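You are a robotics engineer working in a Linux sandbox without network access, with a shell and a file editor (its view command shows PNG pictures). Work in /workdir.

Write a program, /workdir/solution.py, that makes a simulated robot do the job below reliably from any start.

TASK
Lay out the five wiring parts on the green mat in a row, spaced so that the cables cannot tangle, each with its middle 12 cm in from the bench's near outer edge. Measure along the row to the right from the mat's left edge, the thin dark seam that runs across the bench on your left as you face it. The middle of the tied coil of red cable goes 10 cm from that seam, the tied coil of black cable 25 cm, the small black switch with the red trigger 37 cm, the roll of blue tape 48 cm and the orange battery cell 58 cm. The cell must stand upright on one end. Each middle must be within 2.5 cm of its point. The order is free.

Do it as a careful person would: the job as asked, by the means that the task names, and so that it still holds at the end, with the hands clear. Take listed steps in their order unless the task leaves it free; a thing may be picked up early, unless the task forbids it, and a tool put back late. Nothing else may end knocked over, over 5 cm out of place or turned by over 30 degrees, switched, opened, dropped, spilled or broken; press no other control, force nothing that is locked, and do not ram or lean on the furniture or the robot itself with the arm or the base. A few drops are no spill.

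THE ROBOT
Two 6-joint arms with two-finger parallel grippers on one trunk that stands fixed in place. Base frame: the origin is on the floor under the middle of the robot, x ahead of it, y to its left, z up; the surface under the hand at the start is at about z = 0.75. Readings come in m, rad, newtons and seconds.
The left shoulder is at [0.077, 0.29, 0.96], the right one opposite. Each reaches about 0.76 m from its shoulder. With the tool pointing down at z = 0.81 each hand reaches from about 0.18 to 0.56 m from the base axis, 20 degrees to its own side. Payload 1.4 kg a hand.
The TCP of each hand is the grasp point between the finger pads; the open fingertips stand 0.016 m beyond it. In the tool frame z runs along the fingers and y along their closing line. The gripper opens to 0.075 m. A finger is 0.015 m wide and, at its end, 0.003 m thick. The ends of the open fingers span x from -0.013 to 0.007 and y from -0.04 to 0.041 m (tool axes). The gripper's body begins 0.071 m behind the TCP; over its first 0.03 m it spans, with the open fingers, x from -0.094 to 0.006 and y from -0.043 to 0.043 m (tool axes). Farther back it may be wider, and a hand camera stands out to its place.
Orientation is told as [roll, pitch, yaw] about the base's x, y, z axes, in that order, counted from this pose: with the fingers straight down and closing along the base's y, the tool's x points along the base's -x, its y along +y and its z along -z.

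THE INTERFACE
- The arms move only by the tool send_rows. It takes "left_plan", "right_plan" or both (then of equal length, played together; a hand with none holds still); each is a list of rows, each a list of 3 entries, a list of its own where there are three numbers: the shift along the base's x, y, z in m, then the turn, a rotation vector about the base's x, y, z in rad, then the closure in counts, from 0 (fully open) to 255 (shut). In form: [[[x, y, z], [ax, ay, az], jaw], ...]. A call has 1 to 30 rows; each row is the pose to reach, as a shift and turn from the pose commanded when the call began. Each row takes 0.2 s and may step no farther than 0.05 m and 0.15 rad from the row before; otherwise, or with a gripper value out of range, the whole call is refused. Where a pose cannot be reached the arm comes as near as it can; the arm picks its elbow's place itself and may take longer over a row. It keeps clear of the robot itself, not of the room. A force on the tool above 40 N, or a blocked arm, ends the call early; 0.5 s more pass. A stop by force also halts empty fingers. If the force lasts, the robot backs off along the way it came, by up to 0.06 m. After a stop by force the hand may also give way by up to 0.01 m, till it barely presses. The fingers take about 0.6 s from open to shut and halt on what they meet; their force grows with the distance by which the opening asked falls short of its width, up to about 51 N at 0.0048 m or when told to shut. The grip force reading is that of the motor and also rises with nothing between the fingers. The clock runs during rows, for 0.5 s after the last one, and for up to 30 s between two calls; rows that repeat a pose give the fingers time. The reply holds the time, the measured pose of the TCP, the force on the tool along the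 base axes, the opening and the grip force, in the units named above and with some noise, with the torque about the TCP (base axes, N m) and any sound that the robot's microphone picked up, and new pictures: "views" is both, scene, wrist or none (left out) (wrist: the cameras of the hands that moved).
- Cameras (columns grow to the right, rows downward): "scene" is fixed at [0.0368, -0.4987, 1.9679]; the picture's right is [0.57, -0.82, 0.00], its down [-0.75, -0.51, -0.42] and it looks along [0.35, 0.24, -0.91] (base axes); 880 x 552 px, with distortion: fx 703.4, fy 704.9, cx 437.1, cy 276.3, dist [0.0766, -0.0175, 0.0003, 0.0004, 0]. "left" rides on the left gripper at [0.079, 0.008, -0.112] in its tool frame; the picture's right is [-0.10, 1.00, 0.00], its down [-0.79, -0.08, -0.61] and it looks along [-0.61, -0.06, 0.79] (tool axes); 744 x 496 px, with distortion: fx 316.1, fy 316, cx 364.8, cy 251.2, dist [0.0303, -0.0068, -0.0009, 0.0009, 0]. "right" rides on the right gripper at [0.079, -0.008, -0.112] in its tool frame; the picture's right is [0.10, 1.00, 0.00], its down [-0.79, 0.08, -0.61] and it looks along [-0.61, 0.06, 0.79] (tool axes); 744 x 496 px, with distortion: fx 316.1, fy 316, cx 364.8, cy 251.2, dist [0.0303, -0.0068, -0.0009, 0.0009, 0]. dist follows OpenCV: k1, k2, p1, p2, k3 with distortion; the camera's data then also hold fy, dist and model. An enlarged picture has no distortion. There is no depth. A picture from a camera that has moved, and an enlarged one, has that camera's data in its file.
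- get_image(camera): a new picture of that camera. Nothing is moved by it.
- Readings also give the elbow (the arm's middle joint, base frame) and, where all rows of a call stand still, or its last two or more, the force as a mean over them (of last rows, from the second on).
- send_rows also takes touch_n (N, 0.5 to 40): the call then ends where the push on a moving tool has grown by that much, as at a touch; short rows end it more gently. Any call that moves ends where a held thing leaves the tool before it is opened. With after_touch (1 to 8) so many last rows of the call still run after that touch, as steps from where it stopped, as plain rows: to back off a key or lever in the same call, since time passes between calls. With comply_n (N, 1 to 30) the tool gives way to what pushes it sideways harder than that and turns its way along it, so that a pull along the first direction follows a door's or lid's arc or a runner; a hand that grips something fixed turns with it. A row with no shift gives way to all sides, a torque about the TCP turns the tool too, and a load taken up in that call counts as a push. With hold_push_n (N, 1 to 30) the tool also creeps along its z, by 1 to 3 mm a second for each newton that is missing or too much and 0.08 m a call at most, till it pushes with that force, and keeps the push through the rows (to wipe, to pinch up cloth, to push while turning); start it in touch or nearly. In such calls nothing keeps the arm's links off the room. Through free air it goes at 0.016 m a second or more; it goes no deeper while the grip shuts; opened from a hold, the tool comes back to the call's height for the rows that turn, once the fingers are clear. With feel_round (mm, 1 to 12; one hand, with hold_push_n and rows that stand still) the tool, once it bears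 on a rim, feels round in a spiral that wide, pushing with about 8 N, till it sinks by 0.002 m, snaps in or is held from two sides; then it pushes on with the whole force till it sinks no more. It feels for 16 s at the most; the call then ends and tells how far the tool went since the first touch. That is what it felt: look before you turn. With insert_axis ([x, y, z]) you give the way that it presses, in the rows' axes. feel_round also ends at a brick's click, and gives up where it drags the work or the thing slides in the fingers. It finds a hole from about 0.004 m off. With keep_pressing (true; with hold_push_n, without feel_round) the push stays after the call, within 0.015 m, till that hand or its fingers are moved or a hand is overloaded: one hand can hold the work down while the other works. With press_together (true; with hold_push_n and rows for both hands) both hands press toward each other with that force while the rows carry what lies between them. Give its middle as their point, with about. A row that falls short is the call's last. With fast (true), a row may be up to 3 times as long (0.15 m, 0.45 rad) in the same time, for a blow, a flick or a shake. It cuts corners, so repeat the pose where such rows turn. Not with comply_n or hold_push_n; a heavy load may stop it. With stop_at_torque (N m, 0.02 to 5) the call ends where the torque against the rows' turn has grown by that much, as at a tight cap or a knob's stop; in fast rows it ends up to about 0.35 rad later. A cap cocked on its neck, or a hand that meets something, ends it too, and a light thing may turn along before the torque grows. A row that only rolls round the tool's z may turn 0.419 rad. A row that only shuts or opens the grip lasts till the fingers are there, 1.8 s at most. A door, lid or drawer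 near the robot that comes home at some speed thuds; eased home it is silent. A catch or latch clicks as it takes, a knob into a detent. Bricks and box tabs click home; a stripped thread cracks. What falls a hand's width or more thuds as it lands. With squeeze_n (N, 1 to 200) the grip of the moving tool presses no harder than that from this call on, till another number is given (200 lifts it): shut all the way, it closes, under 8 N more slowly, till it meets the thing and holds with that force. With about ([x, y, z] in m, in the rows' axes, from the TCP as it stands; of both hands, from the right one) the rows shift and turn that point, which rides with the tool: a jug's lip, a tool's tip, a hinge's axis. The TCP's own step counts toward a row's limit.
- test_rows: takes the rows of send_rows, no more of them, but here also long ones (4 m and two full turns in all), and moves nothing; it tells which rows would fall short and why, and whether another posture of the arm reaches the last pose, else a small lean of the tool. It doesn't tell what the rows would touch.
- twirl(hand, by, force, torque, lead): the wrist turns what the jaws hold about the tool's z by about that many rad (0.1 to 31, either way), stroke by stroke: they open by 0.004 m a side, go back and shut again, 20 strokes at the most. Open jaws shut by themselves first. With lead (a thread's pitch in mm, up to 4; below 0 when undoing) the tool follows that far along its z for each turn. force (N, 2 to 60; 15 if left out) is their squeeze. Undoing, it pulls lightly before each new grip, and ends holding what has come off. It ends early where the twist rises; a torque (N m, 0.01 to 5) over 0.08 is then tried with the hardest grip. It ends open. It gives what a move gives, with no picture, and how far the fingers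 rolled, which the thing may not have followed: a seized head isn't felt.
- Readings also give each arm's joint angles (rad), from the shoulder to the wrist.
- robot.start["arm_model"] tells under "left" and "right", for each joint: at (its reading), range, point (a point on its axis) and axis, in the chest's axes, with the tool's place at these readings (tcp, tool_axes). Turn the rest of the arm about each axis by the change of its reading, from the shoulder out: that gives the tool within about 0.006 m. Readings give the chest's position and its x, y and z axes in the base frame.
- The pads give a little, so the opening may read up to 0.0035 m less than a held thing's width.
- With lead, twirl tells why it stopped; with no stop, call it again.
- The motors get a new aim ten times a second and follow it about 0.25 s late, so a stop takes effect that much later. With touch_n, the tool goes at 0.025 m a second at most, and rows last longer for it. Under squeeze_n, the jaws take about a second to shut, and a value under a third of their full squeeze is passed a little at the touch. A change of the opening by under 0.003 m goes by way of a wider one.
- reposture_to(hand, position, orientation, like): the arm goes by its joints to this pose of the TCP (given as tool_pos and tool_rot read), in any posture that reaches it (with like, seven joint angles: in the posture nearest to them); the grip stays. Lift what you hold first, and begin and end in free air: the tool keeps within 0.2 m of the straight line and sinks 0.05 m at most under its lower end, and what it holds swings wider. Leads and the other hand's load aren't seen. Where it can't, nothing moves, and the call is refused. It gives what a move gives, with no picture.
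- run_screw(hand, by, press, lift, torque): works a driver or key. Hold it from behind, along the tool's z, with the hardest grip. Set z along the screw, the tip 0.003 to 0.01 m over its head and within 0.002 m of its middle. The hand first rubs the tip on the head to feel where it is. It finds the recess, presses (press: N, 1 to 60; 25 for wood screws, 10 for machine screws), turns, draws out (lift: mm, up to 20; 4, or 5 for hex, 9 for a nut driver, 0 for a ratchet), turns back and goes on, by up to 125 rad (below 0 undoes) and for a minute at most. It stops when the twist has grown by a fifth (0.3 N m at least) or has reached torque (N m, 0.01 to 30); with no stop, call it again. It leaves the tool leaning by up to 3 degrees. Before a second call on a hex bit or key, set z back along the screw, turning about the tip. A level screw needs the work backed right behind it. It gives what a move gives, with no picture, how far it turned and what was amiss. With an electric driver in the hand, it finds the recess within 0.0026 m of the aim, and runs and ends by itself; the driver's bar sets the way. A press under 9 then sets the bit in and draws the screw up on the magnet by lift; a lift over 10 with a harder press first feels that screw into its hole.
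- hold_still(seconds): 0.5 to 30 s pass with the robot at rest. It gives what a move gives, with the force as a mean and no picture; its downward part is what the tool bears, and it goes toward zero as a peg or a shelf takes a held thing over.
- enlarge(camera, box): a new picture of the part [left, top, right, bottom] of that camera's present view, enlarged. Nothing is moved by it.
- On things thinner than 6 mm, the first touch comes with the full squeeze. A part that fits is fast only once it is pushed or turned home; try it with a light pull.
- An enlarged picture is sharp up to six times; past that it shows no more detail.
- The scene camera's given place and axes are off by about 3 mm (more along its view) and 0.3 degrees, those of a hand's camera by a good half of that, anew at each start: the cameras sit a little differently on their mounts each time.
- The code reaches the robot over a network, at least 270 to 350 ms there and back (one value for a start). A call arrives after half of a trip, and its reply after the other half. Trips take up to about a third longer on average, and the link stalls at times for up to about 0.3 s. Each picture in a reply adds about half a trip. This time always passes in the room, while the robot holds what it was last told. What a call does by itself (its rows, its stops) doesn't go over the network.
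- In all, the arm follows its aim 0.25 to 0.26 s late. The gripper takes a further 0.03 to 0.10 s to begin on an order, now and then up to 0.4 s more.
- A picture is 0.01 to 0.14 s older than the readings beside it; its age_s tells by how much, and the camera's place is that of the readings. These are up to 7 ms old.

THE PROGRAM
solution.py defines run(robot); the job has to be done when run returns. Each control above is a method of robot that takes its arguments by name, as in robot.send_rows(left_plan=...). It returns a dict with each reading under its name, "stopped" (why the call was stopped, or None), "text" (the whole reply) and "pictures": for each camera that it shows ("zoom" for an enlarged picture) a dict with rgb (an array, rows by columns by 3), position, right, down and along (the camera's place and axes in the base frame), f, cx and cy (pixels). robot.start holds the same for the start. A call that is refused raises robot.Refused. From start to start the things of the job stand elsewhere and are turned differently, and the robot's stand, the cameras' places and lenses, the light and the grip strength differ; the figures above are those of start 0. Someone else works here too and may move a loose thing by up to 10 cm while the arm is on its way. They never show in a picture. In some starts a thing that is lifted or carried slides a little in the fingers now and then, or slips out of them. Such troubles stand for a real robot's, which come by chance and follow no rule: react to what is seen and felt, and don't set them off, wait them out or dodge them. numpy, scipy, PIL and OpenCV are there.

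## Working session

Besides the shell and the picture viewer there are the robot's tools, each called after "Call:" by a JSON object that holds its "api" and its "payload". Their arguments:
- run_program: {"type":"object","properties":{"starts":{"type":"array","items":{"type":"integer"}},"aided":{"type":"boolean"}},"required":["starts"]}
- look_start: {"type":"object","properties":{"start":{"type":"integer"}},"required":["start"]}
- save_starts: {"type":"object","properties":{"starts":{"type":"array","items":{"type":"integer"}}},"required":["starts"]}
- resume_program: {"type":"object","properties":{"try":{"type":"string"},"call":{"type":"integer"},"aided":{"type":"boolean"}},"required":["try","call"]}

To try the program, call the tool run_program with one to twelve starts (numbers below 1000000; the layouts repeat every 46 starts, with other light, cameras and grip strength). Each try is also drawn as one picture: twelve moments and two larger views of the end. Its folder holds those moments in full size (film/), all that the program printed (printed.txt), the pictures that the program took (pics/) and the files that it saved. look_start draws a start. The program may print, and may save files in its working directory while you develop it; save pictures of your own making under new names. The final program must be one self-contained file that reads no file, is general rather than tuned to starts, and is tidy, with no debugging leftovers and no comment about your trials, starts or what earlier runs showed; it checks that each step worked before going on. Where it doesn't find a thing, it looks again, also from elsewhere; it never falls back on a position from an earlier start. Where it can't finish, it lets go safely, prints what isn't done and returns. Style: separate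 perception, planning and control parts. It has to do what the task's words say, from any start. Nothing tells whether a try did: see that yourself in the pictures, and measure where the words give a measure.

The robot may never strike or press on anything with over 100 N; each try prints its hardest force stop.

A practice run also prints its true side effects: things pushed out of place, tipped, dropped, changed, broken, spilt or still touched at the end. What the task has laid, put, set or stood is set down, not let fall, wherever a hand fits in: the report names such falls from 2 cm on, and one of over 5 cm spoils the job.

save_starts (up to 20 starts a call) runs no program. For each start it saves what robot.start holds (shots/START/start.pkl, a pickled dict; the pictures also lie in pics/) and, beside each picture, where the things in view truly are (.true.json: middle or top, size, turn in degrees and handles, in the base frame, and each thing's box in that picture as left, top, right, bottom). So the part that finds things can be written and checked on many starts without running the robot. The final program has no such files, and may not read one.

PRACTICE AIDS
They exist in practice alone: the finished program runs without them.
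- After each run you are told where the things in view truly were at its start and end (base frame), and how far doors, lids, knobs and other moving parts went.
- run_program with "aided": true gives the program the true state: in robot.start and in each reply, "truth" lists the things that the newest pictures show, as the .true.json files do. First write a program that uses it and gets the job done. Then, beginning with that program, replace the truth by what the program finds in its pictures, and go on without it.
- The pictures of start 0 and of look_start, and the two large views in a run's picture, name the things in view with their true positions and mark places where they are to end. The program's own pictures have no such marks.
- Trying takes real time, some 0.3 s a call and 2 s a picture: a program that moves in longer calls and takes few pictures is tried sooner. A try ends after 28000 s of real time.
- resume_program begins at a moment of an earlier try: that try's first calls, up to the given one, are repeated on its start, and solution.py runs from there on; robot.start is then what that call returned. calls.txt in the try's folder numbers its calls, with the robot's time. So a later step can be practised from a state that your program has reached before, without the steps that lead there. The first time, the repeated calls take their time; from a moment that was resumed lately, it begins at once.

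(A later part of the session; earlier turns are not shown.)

```bash
cd /workdir/dev; cat head.py kinematics.py perception.py
```

```text
from dataclasses import dataclass, field
from itertools import product

import cv2
import numpy as np
from scipy.ndimage import distance_transform_edt, map_coordinates, uniform_filter1d
from scipy.spatial import cKDTree
from scipy.spatial.transform import Rotation

HANDS = ("left", "right")
MAT_Z = 0.75
UP = np.array([0.0, 0.0, 1.0])
DOWN_POSE = np.diag([-1.0, 1.0, -1.0])

# ----------------------------------------------------------------------------
# Small geometry helpers
# ----------------------------------------------------------------------------


def unit(vectors):
    vectors = np.asarray(vectors, float)
    return vectors / np.maximum(np.linalg.norm(vectors, axis=-1, keepdims=True), 1e-12)


def ramp(values, zero, one):
    return np.clip((values - zero) / (one - zero), 0, 1)


def wrap(angle, period=2 * np.pi):
    return (angle + period / 2) % period - period / 2


def heading_of(vectors):
    return np.arctan2(vectors[..., 1], vectors[..., 0])


def yaw_matrix(angle):
    c, s = np.cos(angle), np.sin(angle)
    return np.array([[c, -s, 0], [s, c, 0], [0, 0, 1.0]])


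def make_pose(place, axes=np.eye(3)):
    """One or many poses as 4 x 4 matrices."""
    place, axes = np.asarray(place, float), np.asarray(axes, float)
    pose = np.zeros(np.broadcast_shapes(place.shape[:-1], axes.shape[:-2]) + (4, 4))
    pose[..., :3, :3], pose[..., :3, 3], pose[..., 3, 3] = axes, place, 1
    return pose


def shifted(pose, shift):
    return make_pose(pose[..., :3, 3] + shift, pose[..., :3, :3])


def at_height(pose, height):
    return shifted(pose, (height - pose[2, 3]) * UP)


def transform(pose, points):
    return points @ np.swapaxes(pose[..., :3, :3], -1, -2) + pose[..., None, :3, 3]


def rotation(vector):
    vector = np.asarray(vector, float)
    return Rotation.from_rotvec(vector.reshape(-1, 3)).as_matrix().reshape(vector.shape + (3,))


def pose_step(start, end):
    """The shift and the rotation vector that lead from one pose to another."""
    return end[:3, 3] - start[:3, 3], Rotation.from_matrix(end[:3, :3] @ start[:3, :3].T).as_rotvec()


def signed_angle(a, b, axis):
    return np.arctan2(np.sum(np.cross(a, b) * axis, -1), np.sum(a * b, -1))


def frame_along(direction, down):
    """Camera axes (as columns) that look along a direction."""
    z = unit(direction)
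    x = unit(np.cross(down, z))
    return np.stack([x, np.cross(z, x), z], 1)


def meet_height(origin, through, height):
    """Where the line from origin through a point reaches a height."""
    return origin + (through - origin) * (height - origin[2]) / (through[2] - origin[2])


def round_kernel(diameter):
    size = int(diameter) | 1
    return cv2.getStructuringElement(cv2.MORPH_ELLIPSE, (size, size))


def climb(score, start, steps, rounds=5):
    """Maximise a score by pattern search with halving steps."""
    best, steps = np.array(start, float), np.array(steps, float)
    top = score(best)
    for _ in range(rounds):
        for _ in range(6):
            before = top
            for move in np.diag(steps)[steps != 0]:
                for trial in (best + move, best - move):
                    value = score(trial)
                    if value > top:
                        best, top = trial, value
                        break
            if top == before:
                break
        steps = steps / 2
    return best


def box(*ranges):
    """All combinations of the given values, one to a row."""
    return np.array(list(product(*ranges)), float)


def disc(radius, height, corners=16):
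    angles = np.linspace(0, 2 * np.pi, corners, endpoint=False)
    return np.stack([radius * np.cos(angles), radius * np.sin(angles), np.full(corners, float(height))], 1)


def ellipse(a, b, angles):
    """Points of a level ellipse and the outward normals there."""
    c, s, zero = np.cos(angles), np.sin(angles), np.zeros_like(angles)
    return np.stack([a * c, b * s, zero], -1), unit(np.stack([b * c, a * s, zero], -1))


# ----------------------------------------------------------------------------
# The job: the parts, their points and the bench's landmarks
# ----------------------------------------------------------------------------

ROW_DEPTH = 0.12
CELL_RADIUS = 0.009
BEAD_RADIUS = 0.009
TRIGGER = np.array([0.033, 0.003, 0.0])

# Bench coordinates start where the seam meets the near edge: x goes in, y to the left. The seam itself doesn't
# show in the cameras, so it is placed from the three loops of green wire that are fixed beside it.
LOOPS = np.array([(0.264, 0.104, 0.002), (0.138, 0.193, 0.002), (0.275, 0.257, 0.002)])
LOOP_DIAMETER = 0.105
# Other things, such as stacks of circuit boards, stand in this rear part of the bench.
REAR_CELL = 0.002
REAR_XS, REAR_YS = np.arange(0.335, 0.56, REAR_CELL), np.arange(-0.9, 0.3, REAR_CELL)
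CLUTTER_HEIGHT = 0.056
COLOURED, BODY, LABEL = 1, 2, 3


@dataclass
class Layer:
    """Convex pieces of a part that are painted alike; depth_point sets the order of painting."""
    paint: int
    pieces: np.ndarray
    depth_point: tuple = (0.0, 0.0, 0.0)


@dataclass(eq=False)
class Part:
    name: str
    from_seam: float        # its point in the row
    height: float
    radius: float           # how far it reaches out from its middle
    colour: str
    spot_size: float        # the size of its coloured patch
    layers: list            # its shape for matching
    beads: np.ndarray       # its shape for keeping clear
    grip_width: float
    opening: float          # of the fingers, on their way down to it
    wall: tuple = None      # of a ring: the half axes of the wall's middle line
    directed: bool = False
    labelled: bool = False
    topples: bool = False

    def centre_height(self, lying):
        return CELL_RADIUS if lying else self.height / 2


def part_axes(yaw, lying):
    """A part's own axes; a lying cell has its top end along the yaw."""
    return yaw_matrix(yaw) @ np.array([[0, 0, 1.0], [0, 1, 0], [-1, 0, 0]]) if lying else yaw_matrix(yaw)


def is_lying(pose):
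    return bool(abs(pose[2, 2]) < 0.25)


def coil_layers(a, b, sunk):
    """A coil's outline. Its lit top looks pale and its image on the glossy mat dark, so it seems a little sunk."""
    points, normals = ellipse(a, b, np.linspace(0, 2 * np.pi, 21))
    section = np.array([(out * side, up * end) for out, up in ((0.0062, 0.008), (0.002, 0.0125))
                        for side in (-1, 1) for end in (-1, 1)])
    rings = points[:, None] + normals[:, None] * section[:, :1] + UP * (section[:, 1:] - sunk)
    return [Layer(COLOURED, np.concatenate([rings[:-1], rings[1:]], 1))]


def drum_layers(radius, height, bare_radius):
    """A coloured cylinder whose ends are bare in the middle."""
    ends = [Layer(0, disc(bare_radius, z)[None], (0, 0, z)) for z in (-height / 2, height / 2)]
    return [Layer(COLOURED, np.vstack([disc(radius, -height / 2), disc(radius, height / 2)])[None])] + ends


def ring_beads(a, b, heights):
    points = ellipse(a, b, np.linspace(0, 2 * np.pi, 36, endpoint=False))[0]
    return np.vstack([points + UP * height for height in heights])


SWITCH_BEADS = np.vstack([box((-0.009, 0, 0.009), (-0.013, -0.004, 0.004, 0.013), (0.001,)),
                          TRIGGER + box((-0.01, 0), (-0.008, 0, 0.008), (0,))])
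CELL_BEADS = box((0,), (0,), np.linspace(-0.0245, 0.0245, 9))
SWITCH_LAYERS = [
    Layer(BODY, box((-0.017, 0.017), (-0.021, 0.021), (-0.009, 0.009))[None]),
    Layer(LABEL, box((-0.0124, 0.0084), (-0.0078, 0.017), (0.0102,))[None], (0, 0, 0.01)),
    Layer(COLOURED, TRIGGER + np.vstack([box((-0.0065, 0.0065), (-0.011, 0.011), (-0.003, 0.003)),
                                         box((-0.003, 0.003), (-0.015, 0.015), (-0.003, 0.003)),
                                         box((-0.003, 0.003), (-0.011, 0.011), (-0.0065, 0.0065))])[None], TRIGGER)]

RED = Part("red coil", 0.10, 0.030, 0.064, "red", 0.08, coil_layers(0.055, 0.028, 0.001),
           ring_beads(0.055, 0.028, (-0.006, 0.006)), 0.018, 0.042, (0.055, 0.028), directed=True)
BLACK = Part("black coil", 0.25, 0.030, 0.057, "black", 0.075, coil_layers(0.048, 0.0255, 0.003),
             ring_beads(0.048, 0.0255, (-0.006, 0.006)), 0.017, 0.04, (0.048, 0.0255), directed=True)
SWITCH = Part("switch", 0.37, 0.018, 0.042, "red", 0.018, SWITCH_LAYERS, SWITCH_BEADS, 0.042, 0.072,
              directed=True, labelled=True)
TAPE = Part("tape", 0.48, 0.020, 0.046, "blue", 0.08, drum_layers(0.045, 0.02, 0.032),
            ring_beads(0.0375, 0.0375, (0.001,)), 0.014, 0.044, (0.0375, 0.0375))
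CELL = Part("cell", 0.58, 0.065, 0.034, "orange", 0.025, drum_layers(CELL_RADIUS, 0.065, 0.007), CELL_BEADS, 0.018, 0.062,
            topples=True)
PARTS = (RED, BLACK, SWITCH, TAPE, CELL)


# ----------------------------------------------------------------------------
# Arm kinematics
# ----------------------------------------------------------------------------

JOINTS = [0, 1, 3, 4, 5, 6]
FULL_OPENING = 0.075
FINGERTIP = 0.016
# The gripper's body, the camera and its stalk as balls in the tool's frame.
HAND_BALLS = np.vstack([box((-0.066, -0.022), (-0.045, 0, 0.045), (-0.1,)), box((-0.044,), (-0.02, 0.02), (-0.14,)),
                        box((0.081,), (0,), (-0.116, -0.132)), box((0.02, 0.048), (0,), (-0.135,))])
HAND_RADII = np.array([0.03] * 6 + [0.04] * 2 + [0.022] * 4)
# The wrist and its motor as balls: ahead of the wrist's centre, along its link, and radius.
MOTOR_BALLS = np.array([(0, 0, 0.045), (0.045, -0.01, 0.042), (0.075, -0.014, 0.034), (0.075, 0.008, 0.034)])
LINK_RADIUS = 0.045


def tool_axes(heading, tilt, roll):
    """The tool's axes when it leans forward by tilt along a heading and is rolled about its length."""
    angles = np.stack(np.broadcast_arrays(heading, -np.asarray(tilt), roll), -1)
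    return Rotation.from_euler("ZYZ", angles.reshape(-1, 3)).as_matrix().reshape(angles.shape + (3,)) @ DOWN_POSE


def read_pose(reading, hand):
    axes = Rotation.from_euler("xyz", reading[f"{hand}_tool_rot"]).as_matrix() @ DOWN_POSE
    return make_pose(reading[f"{hand}_tool_pos"], axes)


def read_joints(reading, hand):
    return np.array(reading[f"{hand}_joint angles"])[JOINTS]


def finger_points(opening):
    """Points on the two fingers, which widen and thicken from their tips, in the tool's frame."""
    points = []
    for back in (0, 0.006, 0.012, 0.018, 0.025, 0.033, 0.043, 0.055, 0.07):
        thickness = np.interp(back, (0, 0.025, 0.071), (0.003, 0.008, 0.03))
        across = np.linspace(-0.008 - 0.75 * back, 0.006, 3 + int(back / 0.02))
        faces = np.array([0, thickness]) + opening / 2
        points.append(box(across, np.append(faces, -faces), (FINGERTIP - back,)))
    return np.vstack(points)


class Arm:
    """One arm: a turning base, three parallel joints, a wrist swing and a roll."""

    def __init__(self, model, chest):
        self.home, self.limits = np.array(model["at"])[JOINTS], np.array(model["range"])[JOINTS]
        self.points = transform(chest, np.array(model["point"])[JOINTS])
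        self.axes = unit(np.array(model["axis"])[JOINTS] @ chest[:3, :3].T)
        self.tool = chest @ make_pose(model["tcp"], Rotation.from_matrix(np.transpose(model["tool_axes"])).as_matrix())
        self.base, shoulder, elbow, wrist, swing, roll = self.points
        along = np.linalg.lstsq(self.axes[4:].T, roll - swing, rcond=None)[0][0]
        centre = swing + along * self.axes[4]
        self.centre_in_tool = (centre - self.tool[:3, 3]) @ self.tool[:3, :3]
        outward = unit((wrist - self.base) * [1, 1, 0])
        self.shoulder_out, self.shoulder_z = (shoulder - self.base) @ outward, shoulder[2]
        self.lengths = np.linalg.norm([elbow - shoulder, wrist - elbow, centre - wrist], axis=1)
        self.home_angles = self.link_angles(self.tool)[0]
        side = np.cross(UP, outward)
        senses = [UP, side, side, side, np.cross(side, centre - wrist), self.tool[:3, 2]]
        self.signs = np.sign(np.sum(self.axes * senses, 1))

    def links(self, joints):
        """How each link has moved from the model's posture."""
        turns = rotation((joints - self.home)[..., None] * self.axes)
        links = make_pose(self.points - np.einsum("...jab,jb->...ja", turns, self.points), turns)
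        for joint in range(1, 6):
            links[..., joint, :, :] = links[..., joint - 1, :, :] @ links[..., joint, :, :]
        return links

    def forward(self, joints):
        return self.links(joints)[..., -1, :, :] @ self.tool

    def levers(self, joints):
        """The lever of the hand's weight about each joint."""
        links = self.links(joints)
        axes = np.einsum("...jab,jb->...ja", links[..., :3, :3], self.axes)
        points = np.einsum("...jab,jb->...ja", links[..., :3, :3], self.points) + links[..., :3, 3]
        hand = transform(links[..., -1, :, :] @ self.tool, 0.7 * self.centre_in_tool[None])
        return np.sum(axes * np.cross(UP, hand - points), -1)

    def link_angles(self, poses):
        """Angles between the links, the stretch that is left, and shoulder, elbow, wrist and wrist centre."""
        centre, pointing = transform(poses, self.centre_in_tool[None])[..., 0, :], poses[..., :3, 2]
        outward = unit((centre - self.base) * [1, 1, 0])
        side = np.cross(UP, outward)
        last = unit(pointing - side * np.sum(pointing * side, -1, keepdims=True))
        shoulder = np.append(self.base[:2], self.shoulder_z) + outward * self.shoulder_out
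        wrist = centre - self.lengths[2] * last
        span, chord = np.linalg.norm(wrist - shoulder, axis=-1, keepdims=True), unit(wrist - shoulder)
        upper_length, lower_length = self.lengths[:2]
        rise = np.arccos(np.clip((upper_length ** 2 + span ** 2 - lower_length ** 2) / (2 * upper_length * span), -1, 1))
        upper = chord * np.cos(rise) - np.cross(side, chord) * np.sin(rise)
        elbow = shoulder + upper_length * upper
        lower, swing = unit(wrist - elbow), np.cross(side, last)
        angles = np.stack([heading_of(outward), signed_angle(UP, upper, side),
                           signed_angle(upper, lower, side), signed_angle(lower, last, side),
                           signed_angle(last, pointing, swing), signed_angle(swing, poses[..., :3, 0], pointing)], -1)
        return angles, upper_length + lower_length - span[..., 0], np.stack([shoulder, elbow, wrist, centre], -2)

    def balls(self, poses):
        """Centres and radii of balls that cover the arm, its wrist motor and its hand, without the fingers."""
        shoulder, elbow, wrist, centre = np.moveaxis(self.link_angles(poses)[2][..., None, :], -3, 0)
        shares = np.linspace(0, 1, 6)[:, None]
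        last = unit(centre - wrist)
        ahead = np.cross(last, unit(np.cross(UP, centre - self.base)))
        motor = centre + MOTOR_BALLS[:, :1] * ahead + MOTOR_BALLS[:, 1:2] * last
        centres = [shoulder + shares * (elbow - shoulder), elbow + shares * (wrist - elbow), motor, transform(poses, HAND_BALLS)]
        return np.concatenate(centres, -2), np.concatenate([np.full(12, LINK_RADIUS), MOTOR_BALLS[:, 2], HAND_RADII])
< truncated lines 338-373 >
...[mat]))) if mat.sum() > 500 else (18., 60.)
    dark = ramp(np.maximum(np.maximum(r, g), b), mat_level, 0.75 * mat_level)
    maps["black"] = ramp(tint, 0.5 * mat_tint, 0.2 * mat_tint) * dark * ramp(warm, 0.25, 0.12) * (1 - maps["blue"])
    maps["mat"] = ramp(tint, 0.15 * mat_tint, 0.4 * mat_tint)
    maps["tint"] = sharp_tint / mat_tint
    return maps


class Picture:
    """A camera picture with its colour evidence and the camera's pose."""

    def __init__(self, camera, data, pose, hidden=()):
        self.rgb = np.asarray(data["rgb"])
        self.place(pose)
        self.lens = np.array([[data["f"], 0, data["cx"]], [0, data.get("fy", data["f"]), data["cy"]], [0, 0, 1.]])
        self.distortion = np.array(data.get("dist", np.zeros(5)), float)
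        self.usable = np.ones(self.rgb.shape[:2], np.float32)
        if camera in HANDS:
            outline = GRIPPER_OUTLINE if camera == "left" else GRIPPER_OUTLINE * [-1, 1] + [730, 0]
            cv2.fillPoly(self.usable, [outline.astype(np.int32)], 0)
        for centre, radius in hidden:
            self.hide_ball(centre, radius)
        self.maps = {name: np.round(image * MAP_SCALE).astype(np.int16)
                     for name, image in colour_maps(self.rgb, self.usable).items()}

    def place(self, pose):
        self.position, self.axes = pose[:3, 3], pose[:3, :3]

    def hide_ball(self, centre, radius):
        """Mark the pixels that a ball covers as unusable."""
        ray = centre - self.position
        if ray @ self.axes[:, 2] < max(0.4 * np.linalg.norm(ray), radius + 0.02):
            return
        rim = centre + disc(radius, 0) @ frame_along(ray, self.axes[:, 1]).T
        cv2.fillConvexPoly(self.usable, cv2.convexHull(self.project(rim).astype(np.int32)), 0)

    def project(self, points):
        local = (np.asarray(points, float) - self.position) @ self.axes
        depth = np.maximum(local[..., 2], 1e-6)
        x, y = np.clip(local[..., 0] / depth, -2, 2), np.clip(local[..., 1] / depth, -2, 2)
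        r2 = np.minimum(x * x + y * y, 3)
        k1, k2, p1, p2, k3 = self.distortion
        gain = 1 + r2 * (k1 + r2 * (k2 + r2 * k3))
        u = (x * gain + 2 * p1 * x * y + p2 * (r2 + 2 * x * x)) * self.lens[0, 0] + self.lens[0, 2]
        v = (y * gain + p1 * (r2 + 2 * y * y) + 2 * p2 * x * y) * self.lens[1, 1] + self.lens[1, 2]
        return np.stack([np.where(local[..., 2] > 0.01, u, -99), v], -1)

    def bearing(self, points):
        """Directions to points, in the camera's own axes."""
        return unit((np.asarray(points) - self.position) @ self.axes)

    def shows(self, points):
        """The share of the points that lie in the usable part of the picture."""
        return float(self.window(np.asarray(points)[None]).usable.mean())

    def window(self, points):
        return Window(self, self.project(points))

    def top_view(self, xs, ys, height):
        x, y = np.meshgrid(xs, ys, indexing="ij")
        return self.window(np.stack([x, y, np.full_like(x, height)], -1))


class Window:
    """A picture's maps, resampled at a grid of pixels."""

    def __init__(self, picture, pixels):
        self.picture = picture
        self.u, self.v = np.moveaxis(pixels, -1, 0).astype(np.float32)
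        self.usable = self.resample(picture.usable)

    def resample(self, image):
        return cv2.remap(image, self.u, self.v, cv2.INTER_LINEAR)

    def __getitem__(self, name):
        return self.resample(self.picture.maps[name]) / np.float32(MAP_SCALE)


@dataclass
class Sighting:
    """A part as one picture shows it."""
    centre: np.ndarray
    yaw: float
    lying: bool
    quality: float
    visible: float
    scale: float

    @property
    def good(self):
        return self.quality > 0.55 and self.visible > 0.55 and 0.75 < self.scale < 1.3


class Matcher:
    """Fits a part's drawn outline to one picture, near a given place."""

    SIZE = 128

    def __init__(self, picture, part, place, lying=False):
        self.picture, self.part, self.lying = picture, part, lying
        self.start = np.array([place[0], place[1], MAT_Z + part.centre_height(lying)])
        ray = self.start - picture.position
        self.axes = frame_along(ray, picture.axes[:, 1])
        self.focal = self.SIZE / 2 * np.linalg.norm(ray) / (1.5 * part.radius)
        u, v = np.meshgrid(*[(np.arange(self.SIZE) - self.SIZE / 2) / self.focal] * 2)
        self.view = picture.window(picture.position + np.stack([u, v, np.ones_like(u)], -1) @ self.axes.T)
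        self.colour = self.view[part.colour] * self.view.usable
        self.gain = cv2.GaussianBlur(self.colour - 0.5 * self.view.usable, (0, 0), 0.8)
        self.light, self.mat = self.view["light"], self.view["mat"]

    def centre(self, guess):
        ray = self.axes @ [guess[0], guess[1], 0] + self.start - self.picture.position
        return self.picture.position + ray * (self.start[2] - self.picture.position[2]) / min(ray[2], -1e-3)

    def draw(self, guess):
        """Paint the part at a guess (two shifts across the view, yaw, scale), far pieces first."""
        turn = part_axes(guess[2], self.lying) * guess[3]
        offset = self.centre(guess) - self.picture.position
        layers = sorted(self.part.layers, key=lambda layer: -np.linalg.norm(turn @ layer.depth_point + offset))
        canvas = np.zeros((self.SIZE, self.SIZE), np.uint8)
        for layer in layers:
            local = (layer.pieces @ turn.T + offset) @ self.axes
            pixels = local[..., :2] / np.maximum(local[..., 2:], 0.01) * self.focal + self.SIZE / 2
            for piece in np.round(pixels * 16).astype(np.int32):
                cv2.fillConvexPoly(canvas, cv2.convexHull(piece), layer.paint, cv2.LINE_8, 4)
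        return canvas

    def overlap(self, canvas):
        """Intersection over union of the part's colour, as drawn and as seen."""
        drawn = (canvas == COLOURED).astype(np.uint8)
        both = float((self.colour * drawn).sum())
        around = float((self.colour * cv2.dilate(drawn, np.ones((11, 11)))).sum())
        return both / (float((drawn * self.view.usable).sum()) + around - both + 1e-6)

    def label_match(self, canvas):
        """How well a pale label on a dark body, neither of them green, explains the picture."""
        body = (canvas >= BODY) & (self.view.usable > 0.5)
        label = canvas[body] == LABEL
        if not 10 < label.sum() < body.sum() - 10:
            return 0.0
        light = self.light[body]
        contrast = (light[label].mean() - light.mean()) * np.sqrt(label.mean() / (1 - label.mean()))
        return float(contrast / (light.std() + 3) - 0.4 * self.mat[body].mean())

    def score(self, guess):
        canvas = self.draw(guess)
        if self.part.labelled:
            return 0.4 * self.overlap(canvas) + 0.6 * self.label_match(canvas)
        return cv2.sumElems(self.gain * canvas)[0]

    def fit(self, yaws):
        """Best match, starting from the best of the given yaws."""
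        directed = self.part.directed or self.lying
        guess = max(([0, 0, yaw, 1] for yaw in (yaws if directed else [0.0])), key=self.score)
        guess = climb(self.score, guess, [0.006, 0.006, 0.2 * directed, 0.06])
        canvas = self.draw(guess)
        quality = self.score(guess) if self.part.labelled else self.overlap(canvas)
        visible = float(((canvas > 0) * self.view.usable).sum()) / max(np.count_nonzero(canvas), 1)
        return Sighting(self.centre(guess), guess[2], self.lying, quality, visible, guess[3])


def colour_spots(picture, part, xs, ys, count=3):
    """Places where a patch of the part's colour and of about its size stands out in the top view."""
    view = picture.top_view(xs, ys, MAT_Z + part.centre_height(False))
    colour = view[part.colour] * view.usable
    cell = xs[1] - xs[0]
    width = part.spot_size / cell
    response = cv2.GaussianBlur(colour, (0, 0), 0.4 * width) - 0.9 * cv2.GaussianBlur(colour, (0, 0), 0.8 * width)
    spots = []
    for _ in range(count):
        _, peak, _, (j, i) = cv2.minMaxLoc(response)
        if peak < 0.06:
            break
        spots.append(np.array([xs[i], ys[j]]))
        cv2.circle(response, (j, i), int(max(0.6 * width, 0.03 / cell)), 0, -1)
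    return spots


def match_at(picture, part, spot):
    """Fit the part to the patch of its colour at a spot."""
    if part.labelled:
        trials = [(spot - (yaw_matrix(yaw) @ TRIGGER)[:2], yaw) for yaw in np.arange(0, 2 * np.pi, np.pi / 10)]
        place, yaw = max(trials, key=lambda t: Matcher(picture, part, t[0]).score([0, 0, t[1], 1]))
        return Matcher(picture, part, place).fit([yaw])
    yaws = np.arange(0, np.pi, np.pi / 8)
    found = Matcher(picture, part, spot).fit(yaws)
    if np.linalg.norm(found.centre[:2] - spot) > 0.012:
        found = Matcher(picture, part, found.centre).fit(yaws)
    if part.topples:
        fallen = Matcher(picture, part, meet_height(picture.position, found.centre, MAT_Z + CELL_RADIUS), True)
        fallen = fallen.fit(yaws)
        if fallen.good and fallen.quality > found.quality + 0.08:
            return fallen
    return found


def find_part(picture, part, xs, ys, allowed=lambda sighting: True):
    """The best sighting of a part in the region spanned by xs and ys, or None."""
    best = None
    for spot in colour_spots(picture, part, xs, ys):
        found = match_at(picture, part, spot)
        if found.good and allowed(found) and (best is None or found.quality > best.quality):
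            best = found
            if best.quality > 0.72:
                break
    return best


def find_cell_top(picture, centre, yaw):
    """The heading of a lying cell's top end, which alone has a white ring; None if neither end shows well."""
    axis = yaw_matrix(yaw)[:, 0]
    axis = axis * np.sign(axis @ (picture.position - centre))
    end = centre + axis * CELL.height / 2
    ray = picture.position - end
    if np.linalg.norm(ray) > 0.32 or axis @ unit(ray) < 0.3 or picture.shows(end + disc(0.012, 0)) < 0.95:
        return None
    middles = box(np.arange(-0.004, 0.0045, 0.001), np.arange(-0.012, 0.0125, 0.001), (0,))
    samples = middles[:, None] + np.vstack([disc(0.0055, 0, 8), disc(0.0015, 0, 4)])
    view = picture.window(end + samples @ np.stack([np.cross(UP, axis), UP, axis]))
    pale = view.resample(picture.rgb.min(-1).astype(np.float32))
    contrast = (pale[:, :8].min(1) - pale[:, 8:].mean(1)) / (pale[:, :8].mean(1) + 10)
    return heading_of(axis if contrast.max() > 0.33 else -axis)


def find_edge(picture, near, far):
    """Two points of the bench's near outer edge, where its pale strip ends, or None."""
    cell = 0.001
    xs, ys = np.arange(near - 0.08, far + 0.08, cell), np.arange(-0.8, 0.8, 0.008)
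    view = picture.top_view(xs, ys, MAT_Z)
    light, mat = np.log(view["light"] + 15), view["mat"]

    def band(image, start, end):
        """Mean over the rows from start to end, counted from each row."""
        return np.roll(uniform_filter1d(image, end - start, axis=0), -(start + end) // 2, 0)

    x, y = np.meshgrid(xs, ys, indexing="ij")
    distance = np.sqrt((x - picture.position[0]) ** 2 + (y - picture.position[1]) ** 2 +
                       (MAT_Z - picture.position[2]) ** 2)
    whole = (band(view.usable, -12, 26) > 0.99) & (distance < 0.0026 * picture.lens[0, 0])
    step = band(light, 0, 4) - band(light, -4, 0)
    strip = np.minimum(band(light, 3, 9) - band(light, -10, -4), 0.35 + band(light, 3, 9) - band(light, 18, 26))
    evidence = ramp(strip, 0.2, 0.6) * whole * (0.5 + band(mat, 18, 50) - band(mat, -30, -6))
    evidence[:30], evidence[-50:] = 0, 0

    columns = np.arange(len(ys))
    best = (0, None)
    for slope in np.arange(-0.2, 0.2, 0.005):
        shear = np.float32([[1, 0, 0], [slope * 0.008 / cell, 1, slope * ys[0] / cell]])
        votes = cv2.warpAffine(evidence.astype(np.float32), shear, evidence.shape[::-1],
                               flags=cv2.WARP_INVERSE_MAP | cv2.INTER_LINEAR).sum(1)
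        if votes.max() > best[0]:
            best = (votes.max(), votes.argmax() + slope * ys / cell)
    if best[0] < 15:
        return None
    rows = np.clip(np.round(best[1]).astype(int), 8, len(xs) - 9)
    columns = columns[evidence[rows, columns] > 0.3]
    around = rows[columns][None] + np.arange(-7, 8)[:, None]
    x = xs[rows[columns] - 7 + step[around, columns].argmax(0)] - cell / 2
    y = ys[columns]
    keep = np.ones(len(x), bool)
    for tolerance in (0.005, 0.003, 0.002):
        if keep.sum() < 12:
            return None
        line = np.polyfit(y[keep], x[keep], 1)
        keep = np.abs(np.polyval(line, y) - x) < tolerance
    if keep.sum() < 12:
        return None
    ends = np.percentile(y[keep], [15, 85])
    return np.stack([np.polyval(line, ends), ends, [MAT_Z, MAT_Z]], 1)


def find_loops(picture, xs, ys):
    """Middles of the flat loops of green wire that are wholly in view."""
    cell = xs[1] - xs[0]
    view = picture.top_view(xs, ys, MAT_Z + 0.002)
    ridge = cv2.morphologyEx(view["tint"], cv2.MORPH_TOPHAT, round_kernel(0.014 / cell))
    wire = ((ridge > 0.4) & (view["tint"] > 1.0) & (view.usable > 0.9)).astype(np.uint8)
    wire = cv2.morphologyEx(wire, cv2.MORPH_CLOSE, round_kernel(0.02 / cell))
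    wire = cv2.morphologyEx(wire, cv2.MORPH_OPEN, round_kernel(0.006 / cell))
    covered = np.maximum(1 - view.usable, np.maximum(view["red"], view["black"]))
    loops = []
    for contour in cv2.findContours(wire, cv2.RETR_EXTERNAL, cv2.CHAIN_APPROX_SIMPLE)[0]:
        hull = cv2.convexHull(contour)
        moments = cv2.moments(hull)
        diameter = 2 * cell * np.sqrt(moments["m00"] / np.pi)
        if not 0.75 * LOOP_DIAMETER < diameter < 1.3 * LOOP_DIAMETER:
            continue
        j, i = moments["m10"] / moments["m00"], moments["m01"] / moments["m00"]
        area = cv2.dilate(cv2.fillConvexPoly(np.zeros_like(wire), hull, 1), round_kernel(0.008 / cell))
        roundness = diameter / cell / 2 / cv2.minEnclosingCircle(hull)[1]
        at_border = area[0].any() or area[-1].any() or area[:, 0].any() or area[:, -1].any()
        if roundness > 0.8 and not at_border and covered[area > 0].mean() < 0.03:
            loops.append(np.array([xs[0] + i * cell, ys[0] + j * cell, MAT_Z + 0.002]))
    return loops


def find_bare_mat(picture, points, cell):
    """For a grid of points on the mat: where the picture shows them sharply enough, and where it shows them smooth."""
    view = picture.window(points)
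    light = np.log(cv2.GaussianBlur(view["light"], (0, 0), 0.001 / cell) + 25)
    detail = light - cv2.GaussianBlur(light, (0, 0), 0.003 / cell)
    rough = np.sqrt(cv2.GaussianBlur(detail ** 2, (0, 0), 0.004 / cell)) > 0.022
    near = np.linalg.norm(points - picture.position, axis=-1) < 0.002 * picture.lens[0, 0]
    shown = near & (cv2.erode(view.usable, round_kernel(0.02 / cell)) > 0.99)
    return shown, shown & ~rough & (view["orange"] + view["black"] < 0.5)
```

```bash
cd /workdir/dev; tail -n 20 kinematics.py; head -n 30 perception.py; cat estimation.py world.py
```

```text
                           signed_angle(upper, lower, side), signed_angle(lower, last, side),
                           signed_angle(last, pointing, swing), signed_angle(swing, poses[..., :3, 0], pointing)], -1)
        return angles, upper_length + lower_length - span[..., 0], np.stack([shoulder, elbow, wrist, centre], -2)

    def balls(self, poses):
        """Centres and radii of balls that cover the arm, its wrist motor and its hand, without the fingers."""
        shoulder, elbow, wrist, centre = np.moveaxis(self.link_angles(poses)[2][..., None, :], -3, 0)
        shares = np.linspace(0, 1, 6)[:, None]
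        last = unit(centre - wrist)
        ahead = np.cross(last, unit(np.cross(UP, centre - self.base)))
        motor = centre + MOTOR_BALLS[:, :1] * ahead + MOTOR_BALLS[:, 1:2] * last
        centres = [shoulder + shares * (elbow - shoulder), elbow + shares * (wrist - elbow), motor, transform(poses, HAND_BALLS)]
        return np.concatenate(centres, -2), np.concatenate([np.full(12, LINK_RADIUS), MOTOR_BALLS[:, 2], HAND_RADII])

    def inverse(self, poses):
        """Joint angles for poses, and the stretch that is left there."""
        angles, stretch, _ = self.link_angles(poses)
        return self.home + self.signs * wrap(angles - self.home_angles), stretch


# ----------------------------------------------------------------------------
# Perception
# ----------------------------------------------------------------------------

# Pixels that the open gripper may cover in the left hand's camera; the right one sees it mirrored.
GRIPPER_OUTLINE = np.array([
    (278, 205), (297, 226), (297, 385), (362, 385), (362, 345), (450, 338), (436, 225), (446, 190), (458, 192),
    (492, 230), (582, 292), (645, 362), (560, 496), (195, 496), (120, 358), (150, 326), (246, 246)])
# A picture's maps are kept as short integers, to save memory.
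MAP_SCALE = 100


def colour_maps(rgb, usable):
    """Per-pixel evidence, 0 to 1, for each part's colour; also lightness and green tint."""
    rgb = rgb.astype(np.float32)
    r, g, b = cv2.split(cv2.GaussianBlur(rgb, (0, 0), 0.7))
    warm = (r - np.maximum(g, b)) / (r + 25)
    yellow = (g - b) / (np.abs(r - b) + 8)
    maps = {
        "red": ramp(warm, 0.2, 0.42) * ramp(yellow, 0.2, 0.1),
        "orange": ramp((r - b) / (r + 25), 0.3, 0.55) * ramp(yellow, 0.12, 0.22) * ramp(yellow, 0.72, 0.6),
        "blue": ramp((b - np.maximum(g, r)) / (b + 12), 0.12, 0.28),
        "light": (r + g + b) / 3,
    }
    sharp_tint = g - (r + b) / 2
    r, g, b = cv2.split(cv2.GaussianBlur(rgb, (0, 0), 1.0))
    tint = g - (r + b) / 2
    mat = (tint > 0.15 * g + 2) & (usable > 0)
    mat_tint, mat_level = (float(np.median(tint[mat])), float(np.median(g[mat]))) if mat.sum() > 500 else (18., 60.)
    dark = ramp(np.maximum(np.maximum(r, g), b), mat_level, 0.75 * mat_level)
# ----------------------------------------------------------------------------
# Estimation: the arms' and cameras' errors, the bench and the parts, from all pictures together
# ----------------------------------------------------------------------------

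# Expected value and spread of each group of unknowns.
PRIORS = {("scene", "mount"): (0, [0.003, 0.003, 0.008, 0.005, 0.005, 0.005]), "bench": ([0.3, 0.35, 0], [0.2, 0.5, 0.1])}
for _hand in HANDS:
    PRIORS[_hand, "joints"] = (0, [0.015, 0.015, 0.015, 0.045, 0.045, 0.045])
    PRIORS[_hand, "sag"] = ([0, 0.022, 0, 0.02, 0, 0], [1e-4, 0.01, 0.015, 0.03, 0.02, 1e-4])
    PRIORS[_hand, "shift"] = (0, [0.008, 0.008, 0.008])
    PRIORS[_hand, "mount"] = ([0, 0, -0.002, -0.003, 0, 0], [0.0015, 0.0015, 0.003, 0.004, 0.003, 0.003])


@dataclass
class Shot:
    """Where a camera was said to be: in the tool's frame with the arm's joints, or in the base frame."""
    camera: str
    mount: np.ndarray
    joints: np.ndarray = None


@dataclass
class Bearing:
    """The direction in which a shot shows a target: a spot's number, ("loop", number) or "edge"."""
    shot: int
    target: object
    direction: np.ndarray
    spread: float


class Calibration:
    """A robust least-squares fit of all unknowns to all bearings."""

    def __init__(self, arms):
        self.arms, self.shots, self.bearings, self.heights = arms, [], [], []
        self.slots, self.mean, self.spread, self.values = {}, np.zeros(0), np.zeros(0), np.zeros(0)
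        for key, (mean, spread) in PRIORS.items():
            self.add_unknown(key, mean, spread)

    def add_unknown(self, key, mean, spread):
        mean = np.zeros(len(spread)) + mean
        self.slots[key] = slice(len(self.values), len(self.values) + len(mean))
        self.mean, self.values = np.append(self.mean, mean), np.append(self.values, mean)
        self.spread = np.append(self.spread, spread)

    def __getitem__(self, key):
        return self.values[self.slots[key]]

    def add_spot(self, centre):
        """Start a place at which a part rests; gives its number."""
        self.add_unknown(len(self.heights), centre[:2], [0.2, 0.2])
        self.heights.append(centre[2])
        return len(self.heights) - 1

    def spot(self, number):
        return np.append(self[number], self.heights[number])

    @property
    def bench(self):
        x, y, yaw = self["bench"]
        return make_pose([x, y, MAT_Z], yaw_matrix(yaw))

    def joint_errors(self, hand, joints):
        arm = self.arms[hand]
        return self[hand, "joints"] + self[hand, "sag"] * (arm.levers(joints) - arm.levers(arm.home))

    def base_shift(self, hand):
        arm = self.arms[hand]
        return self[hand, "shift"] + (arm.tool - arm.forward(arm.home + self[hand, "joints"]))[:3, 3]

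    def true_pose(self, hand, joints):
        """Where the tool really is at these joint readings."""
        return shifted(self.arms[hand].forward(joints + self.joint_errors(hand, joints)), self.base_shift(hand))

    def joints_for(self, hand, poses):
        """The joint readings at which the tool really is at these poses, and the stretch left."""
        joints, stretch = self.arms[hand].inverse(shifted(poses, -self.base_shift(hand)))
        return joints - self.joint_errors(hand, joints - self[hand, "joints"]), stretch

    def camera_poses(self, shots):
        """The true poses of one camera's shots."""
        camera = shots[0].camera
        error = self[camera, "mount"]
        poses = np.array([shot.mount for shot in shots]) @ make_pose(error[:3], rotation(error[3:]))
        return self.true_pose(camera, np.array([shot.joints for shot in shots])) @ poses if camera in HANDS else poses

    def misfits(self):
        """For each bearing, how far it is from the model's, in units of its spread."""
        poses = np.zeros((len(self.shots), 4, 4))
        for camera in {shot.camera for shot in self.shots}:
            numbers = [number for number, shot in enumerate(self.shots) if shot.camera == camera]
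            poses[numbers] = self.camera_poses([self.shots[number] for number in numbers])
        bench = self.bench
        places = {number: self.spot(number) for number in range(len(self.heights))}
        places.update({("loop", number): place for number, place in enumerate(transform(bench, LOOPS))})
        places["edge"] = bench[:3, 3]
        poses = poses[[bearing.shot for bearing in self.bearings]]
        seen = np.einsum("nab,nb->na", poses[:, :3, :3], [bearing.direction for bearing in self.bearings])
        rays = np.array([places[bearing.target] for bearing in self.bearings]) - poses[:, :3, 3]
        normals = unit(np.cross(bench[:3, 1], rays))
        on_edge = np.array([[bearing.target == "edge"] for bearing in self.bearings])
        errors = np.where(on_edge, normals * np.sum(normals * seen, 1, keepdims=True), unit(rays) - seen)
        return errors / [[bearing.spread] for bearing in self.bearings]

    def solve(self, tolerances=(2.5, 2.5)):
        """Gauss-Newton steps; a bearing counts the less the farther it is beyond the step's tolerance."""
        for tolerance in tolerances if self.bearings else ():
            misfits = self.misfits()
            weights = 1 / np.sqrt(1 + np.sum(misfits ** 2, 1, keepdims=True) / tolerance ** 2)
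            slopes = np.zeros((misfits.size, len(self.values)))
            for index in range(len(self.values)):
                self.values[index] += 1e-5
                slopes[:, index] = (weights * (self.misfits() - misfits)).ravel() / 1e-5
                self.values[index] -= 1e-5
            normal = slopes.T @ slopes + np.diag(self.spread ** -2.0)
            gradient = slopes.T @ (weights * misfits).ravel() + (self.values - self.mean) / self.spread ** 2
            self.values -= np.linalg.solve(normal, gradient)


@dataclass
class Rest:
    """How a part is believed to rest: at which spot, turned how, and whether a picture has shown it there."""
    spot: int
    yaw: float
    lying: bool
    seen: bool = True
    ends_told: bool = False


def largest_cluster(points, radius):
    """Which of the points lie around the one that has the most neighbours."""
    points = np.asarray(points)
    near = np.linalg.norm(points[:, None] - points, axis=-1) < radius
    return near[near.sum(1).argmax()]


class World:
    """What the pictures so far tell about the robot, the bench and the parts."""

    def __init__(self, start):
        chest = make_pose(start["chest position"], np.transpose(start["chest axes"]))
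        self.arms = {hand: Arm(start["arm_model"][hand], chest) for hand in HANDS}
        self.calibration = Calibration(self.arms)
        self.rests = {}
        self.bench_found = False
        self.bare_votes = np.zeros((len(REAR_XS), len(REAR_YS)), int)
        self.clutter_distance = np.zeros(self.bare_votes.shape)

    def pose_of(self, part):
        rest = self.rests[part]
        return make_pose(self.calibration.spot(rest.spot), part_axes(rest.yaw, rest.lying))

    def layout(self):
        return {part: self.pose_of(part) for part in self.rests}

    def point_of(self, part):
        """Where the part's middle belongs."""
        return transform(self.calibration.bench, np.array([[ROW_DEPTH, -part.from_seam, part.height / 2]]))[0]

    def nearest_base(self, place):
        return min((arm.base for arm in self.arms.values()), key=lambda base: np.linalg.norm((base - place)[:2]))

    def miss(self, part):
        """How far the part is from its point; endless if it is lost or lies on its side."""
        if part not in self.rests or self.rests[part].lying:
            return np.inf
        return float(np.linalg.norm((self.pose_of(part)[:3, 3] - self.point_of(part))[:2]))

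    def map_clutter(self, pictures):
        """Note what the pictures show of the rear; whatever is neither bare mat nor beside a part is clutter."""
        grid = transform(self.calibration.bench, box(REAR_XS, REAR_YS, (0,))).reshape(self.bare_votes.shape + (3,))
        for picture in pictures:
            shown, bare = find_bare_mat(picture, grid, REAR_CELL)
            self.bare_votes += 3 * bare - shown
        for part, pose in self.layout().items():
            beads = transform(pose, part.beads) * [1, 1, 0] + MAT_Z * UP
            self.bare_votes[cKDTree(beads).query(grid, distance_upper_bound=0.04)[0] < 0.032] = 1000
        clutter = cv2.morphologyEx((self.bare_votes <= 0).astype(np.uint8), cv2.MORPH_OPEN, round_kernel(0.016 / REAR_CELL))
        self.clutter_distance = distance_transform_edt(1 - clutter) * REAR_CELL

    def expect(self, part, pose):
        """Note where the part should now be, till a picture shows it."""
        lying = part.topples and is_lying(pose)
        spot = self.calibration.add_spot(np.append(pose[:2, 3], MAT_Z + part.centre_height(lying)))
        self.rests[part] = Rest(spot, heading_of(pose[:3, 1]) - np.pi / 2, lying, seen=False, ends_told=lying)

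    def develop(self, reading, camera):
        """The shot and the picture of one camera in a reading, placed by the present calibration."""
        data = reading["pictures"][camera]
        axes = Rotation.from_matrix(np.stack([data["right"], data["down"], data["along"]], 1)).as_matrix()
        shot = Shot(camera, make_pose(data["position"], axes))
        if camera in HANDS:
            shot = Shot(camera, np.linalg.inv(read_pose(reading, camera)) @ shot.mount, read_joints(reading, camera))
        hidden = [ball for hand in HANDS if hand != camera
                  for ball in zip(*self.arms[hand].balls(self.calibration.true_pose(hand, read_joints(reading, hand))))]
        return shot, Picture(camera, data, self.calibration.camera_poses([shot])[0], hidden)

    def record(self, number, picture, target, place, blur):
        """Add a bearing; blur is how well the target's place is defined."""
        spread = np.hypot(0.002, blur / np.linalg.norm(place - picture.position))
        self.calibration.bearings.append(Bearing(number, target, picture.bearing(place), spread))

    def search(self, picture, part, slack):
        """Look for a part on the whole mat; slack allows for the camera's error."""
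        edge, depth = self.calibration["bench"][0], 0.54 if part.wall else 0.42
        xs, ys = np.arange(edge - 0.04 - slack, edge + depth + 0.04 + slack, 0.003), np.arange(-0.68, 0.58, 0.003)
        return find_part(picture, part, xs, ys, lambda found: -slack < found.centre[0] - edge < depth + slack)

    def survey(self, views):
        """Start afresh from (reading, camera) pairs: a rough pass, then a fine one with the cameras corrected."""
        self.calibration = Calibration(self.arms)
        shots, pictures = zip(*[self.develop(*view) for view in views])
        self.calibration.shots = list(shots)
        for slack, tolerances in ((0.08, (100, 30, 10, 5, 2.5)), (0.02, (10, 5, 2.5))):
            self.calibration.bearings, self.rests = [], {}
            edges = self.survey_edge(pictures, slack)
            for part in PARTS:
                self.survey_part(pictures, part, slack)
            self.refine(pictures, tolerances)
        self.bench_found = edges >= 2 and self.survey_loops(pictures)
        self.refine(pictures, (5, 2.5, 2.5))
        if self.bench_found:
            self.map_clutter(pictures)

    def refine(self, pictures, tolerances):
        """Fit the calibration anew and place the survey's pictures by it."""
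        self.calibration.solve(tolerances)
        for shot, picture in zip(self.calibration.shots, pictures):
            picture.place(self.calibration.camera_poses([shot])[0])

    def survey_part(self, pictures, part, slack):
        sightings = [(number, self.search(picture, part, slack)) for number, picture in enumerate(pictures)]
        sightings = [(number, found) for number, found in sightings if found]
        if not sightings:
            return
        agreeing = largest_cluster([found.centre[:2] for _, found in sightings], slack + 0.01)
        sightings = [sighting for sighting, agrees in zip(sightings, agreeing) if agrees]
        if len(sightings) < 2:
            return
        best = max((found for _, found in sightings), key=lambda found: found.quality * found.visible)
        self.rests[part] = Rest(self.calibration.add_spot(best.centre), best.yaw, best.lying)
        for number, found in sightings:
            if found.lying == best.lying:
                self.record(number, pictures[number], self.rests[part].spot, found.centre, 0.001)

    def survey_edge(self, pictures, slack):
        """Record the near edge; gives the number of pictures that agree on it."""
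        edge = self.calibration["bench"][0]
        lines = [(number, find_edge(picture, edge - slack, edge + slack)) for number, picture in enumerate(pictures)]
        lines = [(number, line) for number, line in lines if line is not None]
        if not lines:
            return 0
        agreeing = largest_cluster([line.mean(0)[:1] for _, line in lines], slack + 0.01)
        for (number, line), agrees in zip(lines, agreeing):
            for point in line if agrees else ():
                self.record(number, pictures[number], "edge", point, 0.0015)
        self.calibration["bench"][0] = np.median([line[:, 0] for _, line in lines])
        return int(agreeing.sum())

    def survey_loops(self, pictures):
        """Record the wire loops, if at least two of them agree on where the seam is."""
        bench = self.calibration.bench
        xs, ys = np.arange(bench[0, 3], bench[0, 3] + 0.42, 0.0015), np.arange(0.1, 0.95, 0.0015)
        votes = []
        for number, picture in enumerate(pictures):
            for place in find_loops(picture, xs, ys):
                for loop, corner in enumerate(transform(np.linalg.inv(bench), place[None]) - LOOPS):
                    if abs(corner[0]) < 0.02:
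                        votes.append((corner[1], number, loop, place))
        groups = [[vote for vote in votes if abs(vote[0] - other[0]) < 0.02] for other in votes]
        best = max(groups, key=lambda group: (len({vote[2] for vote in group}), len(group)), default=[])
        if len({vote[2] for vote in best}) < 2 or len(best) < 3:
            return False
        self.calibration["bench"][:2] += bench[:2, 1] * np.median([vote[0] for vote in best])
        for _, number, loop, place in best:
            self.record(number, pictures[number], ("loop", loop), place, 0.003)
        return True

    def update(self, reading, camera):
        """Take in one more picture; gives the parts that it shows."""
        shot, picture = self.develop(reading, camera)
        self.calibration.shots.append(shot)
        shown = set()
        for part in PARTS:
            found = self.recognise(picture, part)
            if found:
                rest = self.rests[part] = self.revised_rest(part, found, picture.position)
                if found.lying and (top := find_cell_top(picture, found.centre, found.yaw)) is not None:
                    rest.yaw, rest.ends_told = top, True
                self.record(len(self.calibration.shots) - 1, picture, rest.spot, found.centre, 0.001)
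                shown.add(part)
        self.calibration.solve()
        self.map_clutter([picture])
        return shown

    def revised_rest(self, part, found, viewpoint):
        """The part's rest after a sighting: the old one if they agree, else a new one."""
        rest = self.rests.get(part)
        if rest is None or rest.lying != found.lying:
            return Rest(self.calibration.add_spot(found.centre), found.yaw, found.lying)
        ray, shift = found.centre - viewpoint, self.pose_of(part)[:3, 3] - found.centre
        turn = wrap(found.yaw - rest.yaw, np.pi if found.lying else 2 * np.pi)
        ends_told = rest.ends_told and abs(turn) < 0.6 and np.linalg.norm(shift) < 0.05
        if not rest.seen or np.linalg.norm(np.cross(unit(ray), shift)) > 0.005 + 0.012 * np.linalg.norm(ray):
            return Rest(self.calibration.add_spot(found.centre), rest.yaw + turn, found.lying, ends_told=ends_told)
        return Rest(rest.spot, rest.yaw + turn * (np.linalg.norm(ray) < 0.3), rest.lying, ends_told=ends_told)

    def recognise(self, picture, part):
        """The part in a picture: where it is believed to be or, if that place is in view and empty, elsewhere."""
        if part not in self.rests:
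            return self.search(picture, part, 0.01)
        pose = self.pose_of(part)
        in_view = picture.shows(transform(pose, part.beads))
        if in_view < 0.6:
            return None
        xs, ys = (np.arange(middle - 0.12, middle + 0.12, 0.003) for middle in pose[:2, 3])
        found = find_part(picture, part, xs, ys, lambda near: np.linalg.norm(near.centre[:2] - pose[:2, 3]) < 0.04)
        return found or (self.search(picture, part, 0.01) if in_view > 0.9 else None)
```

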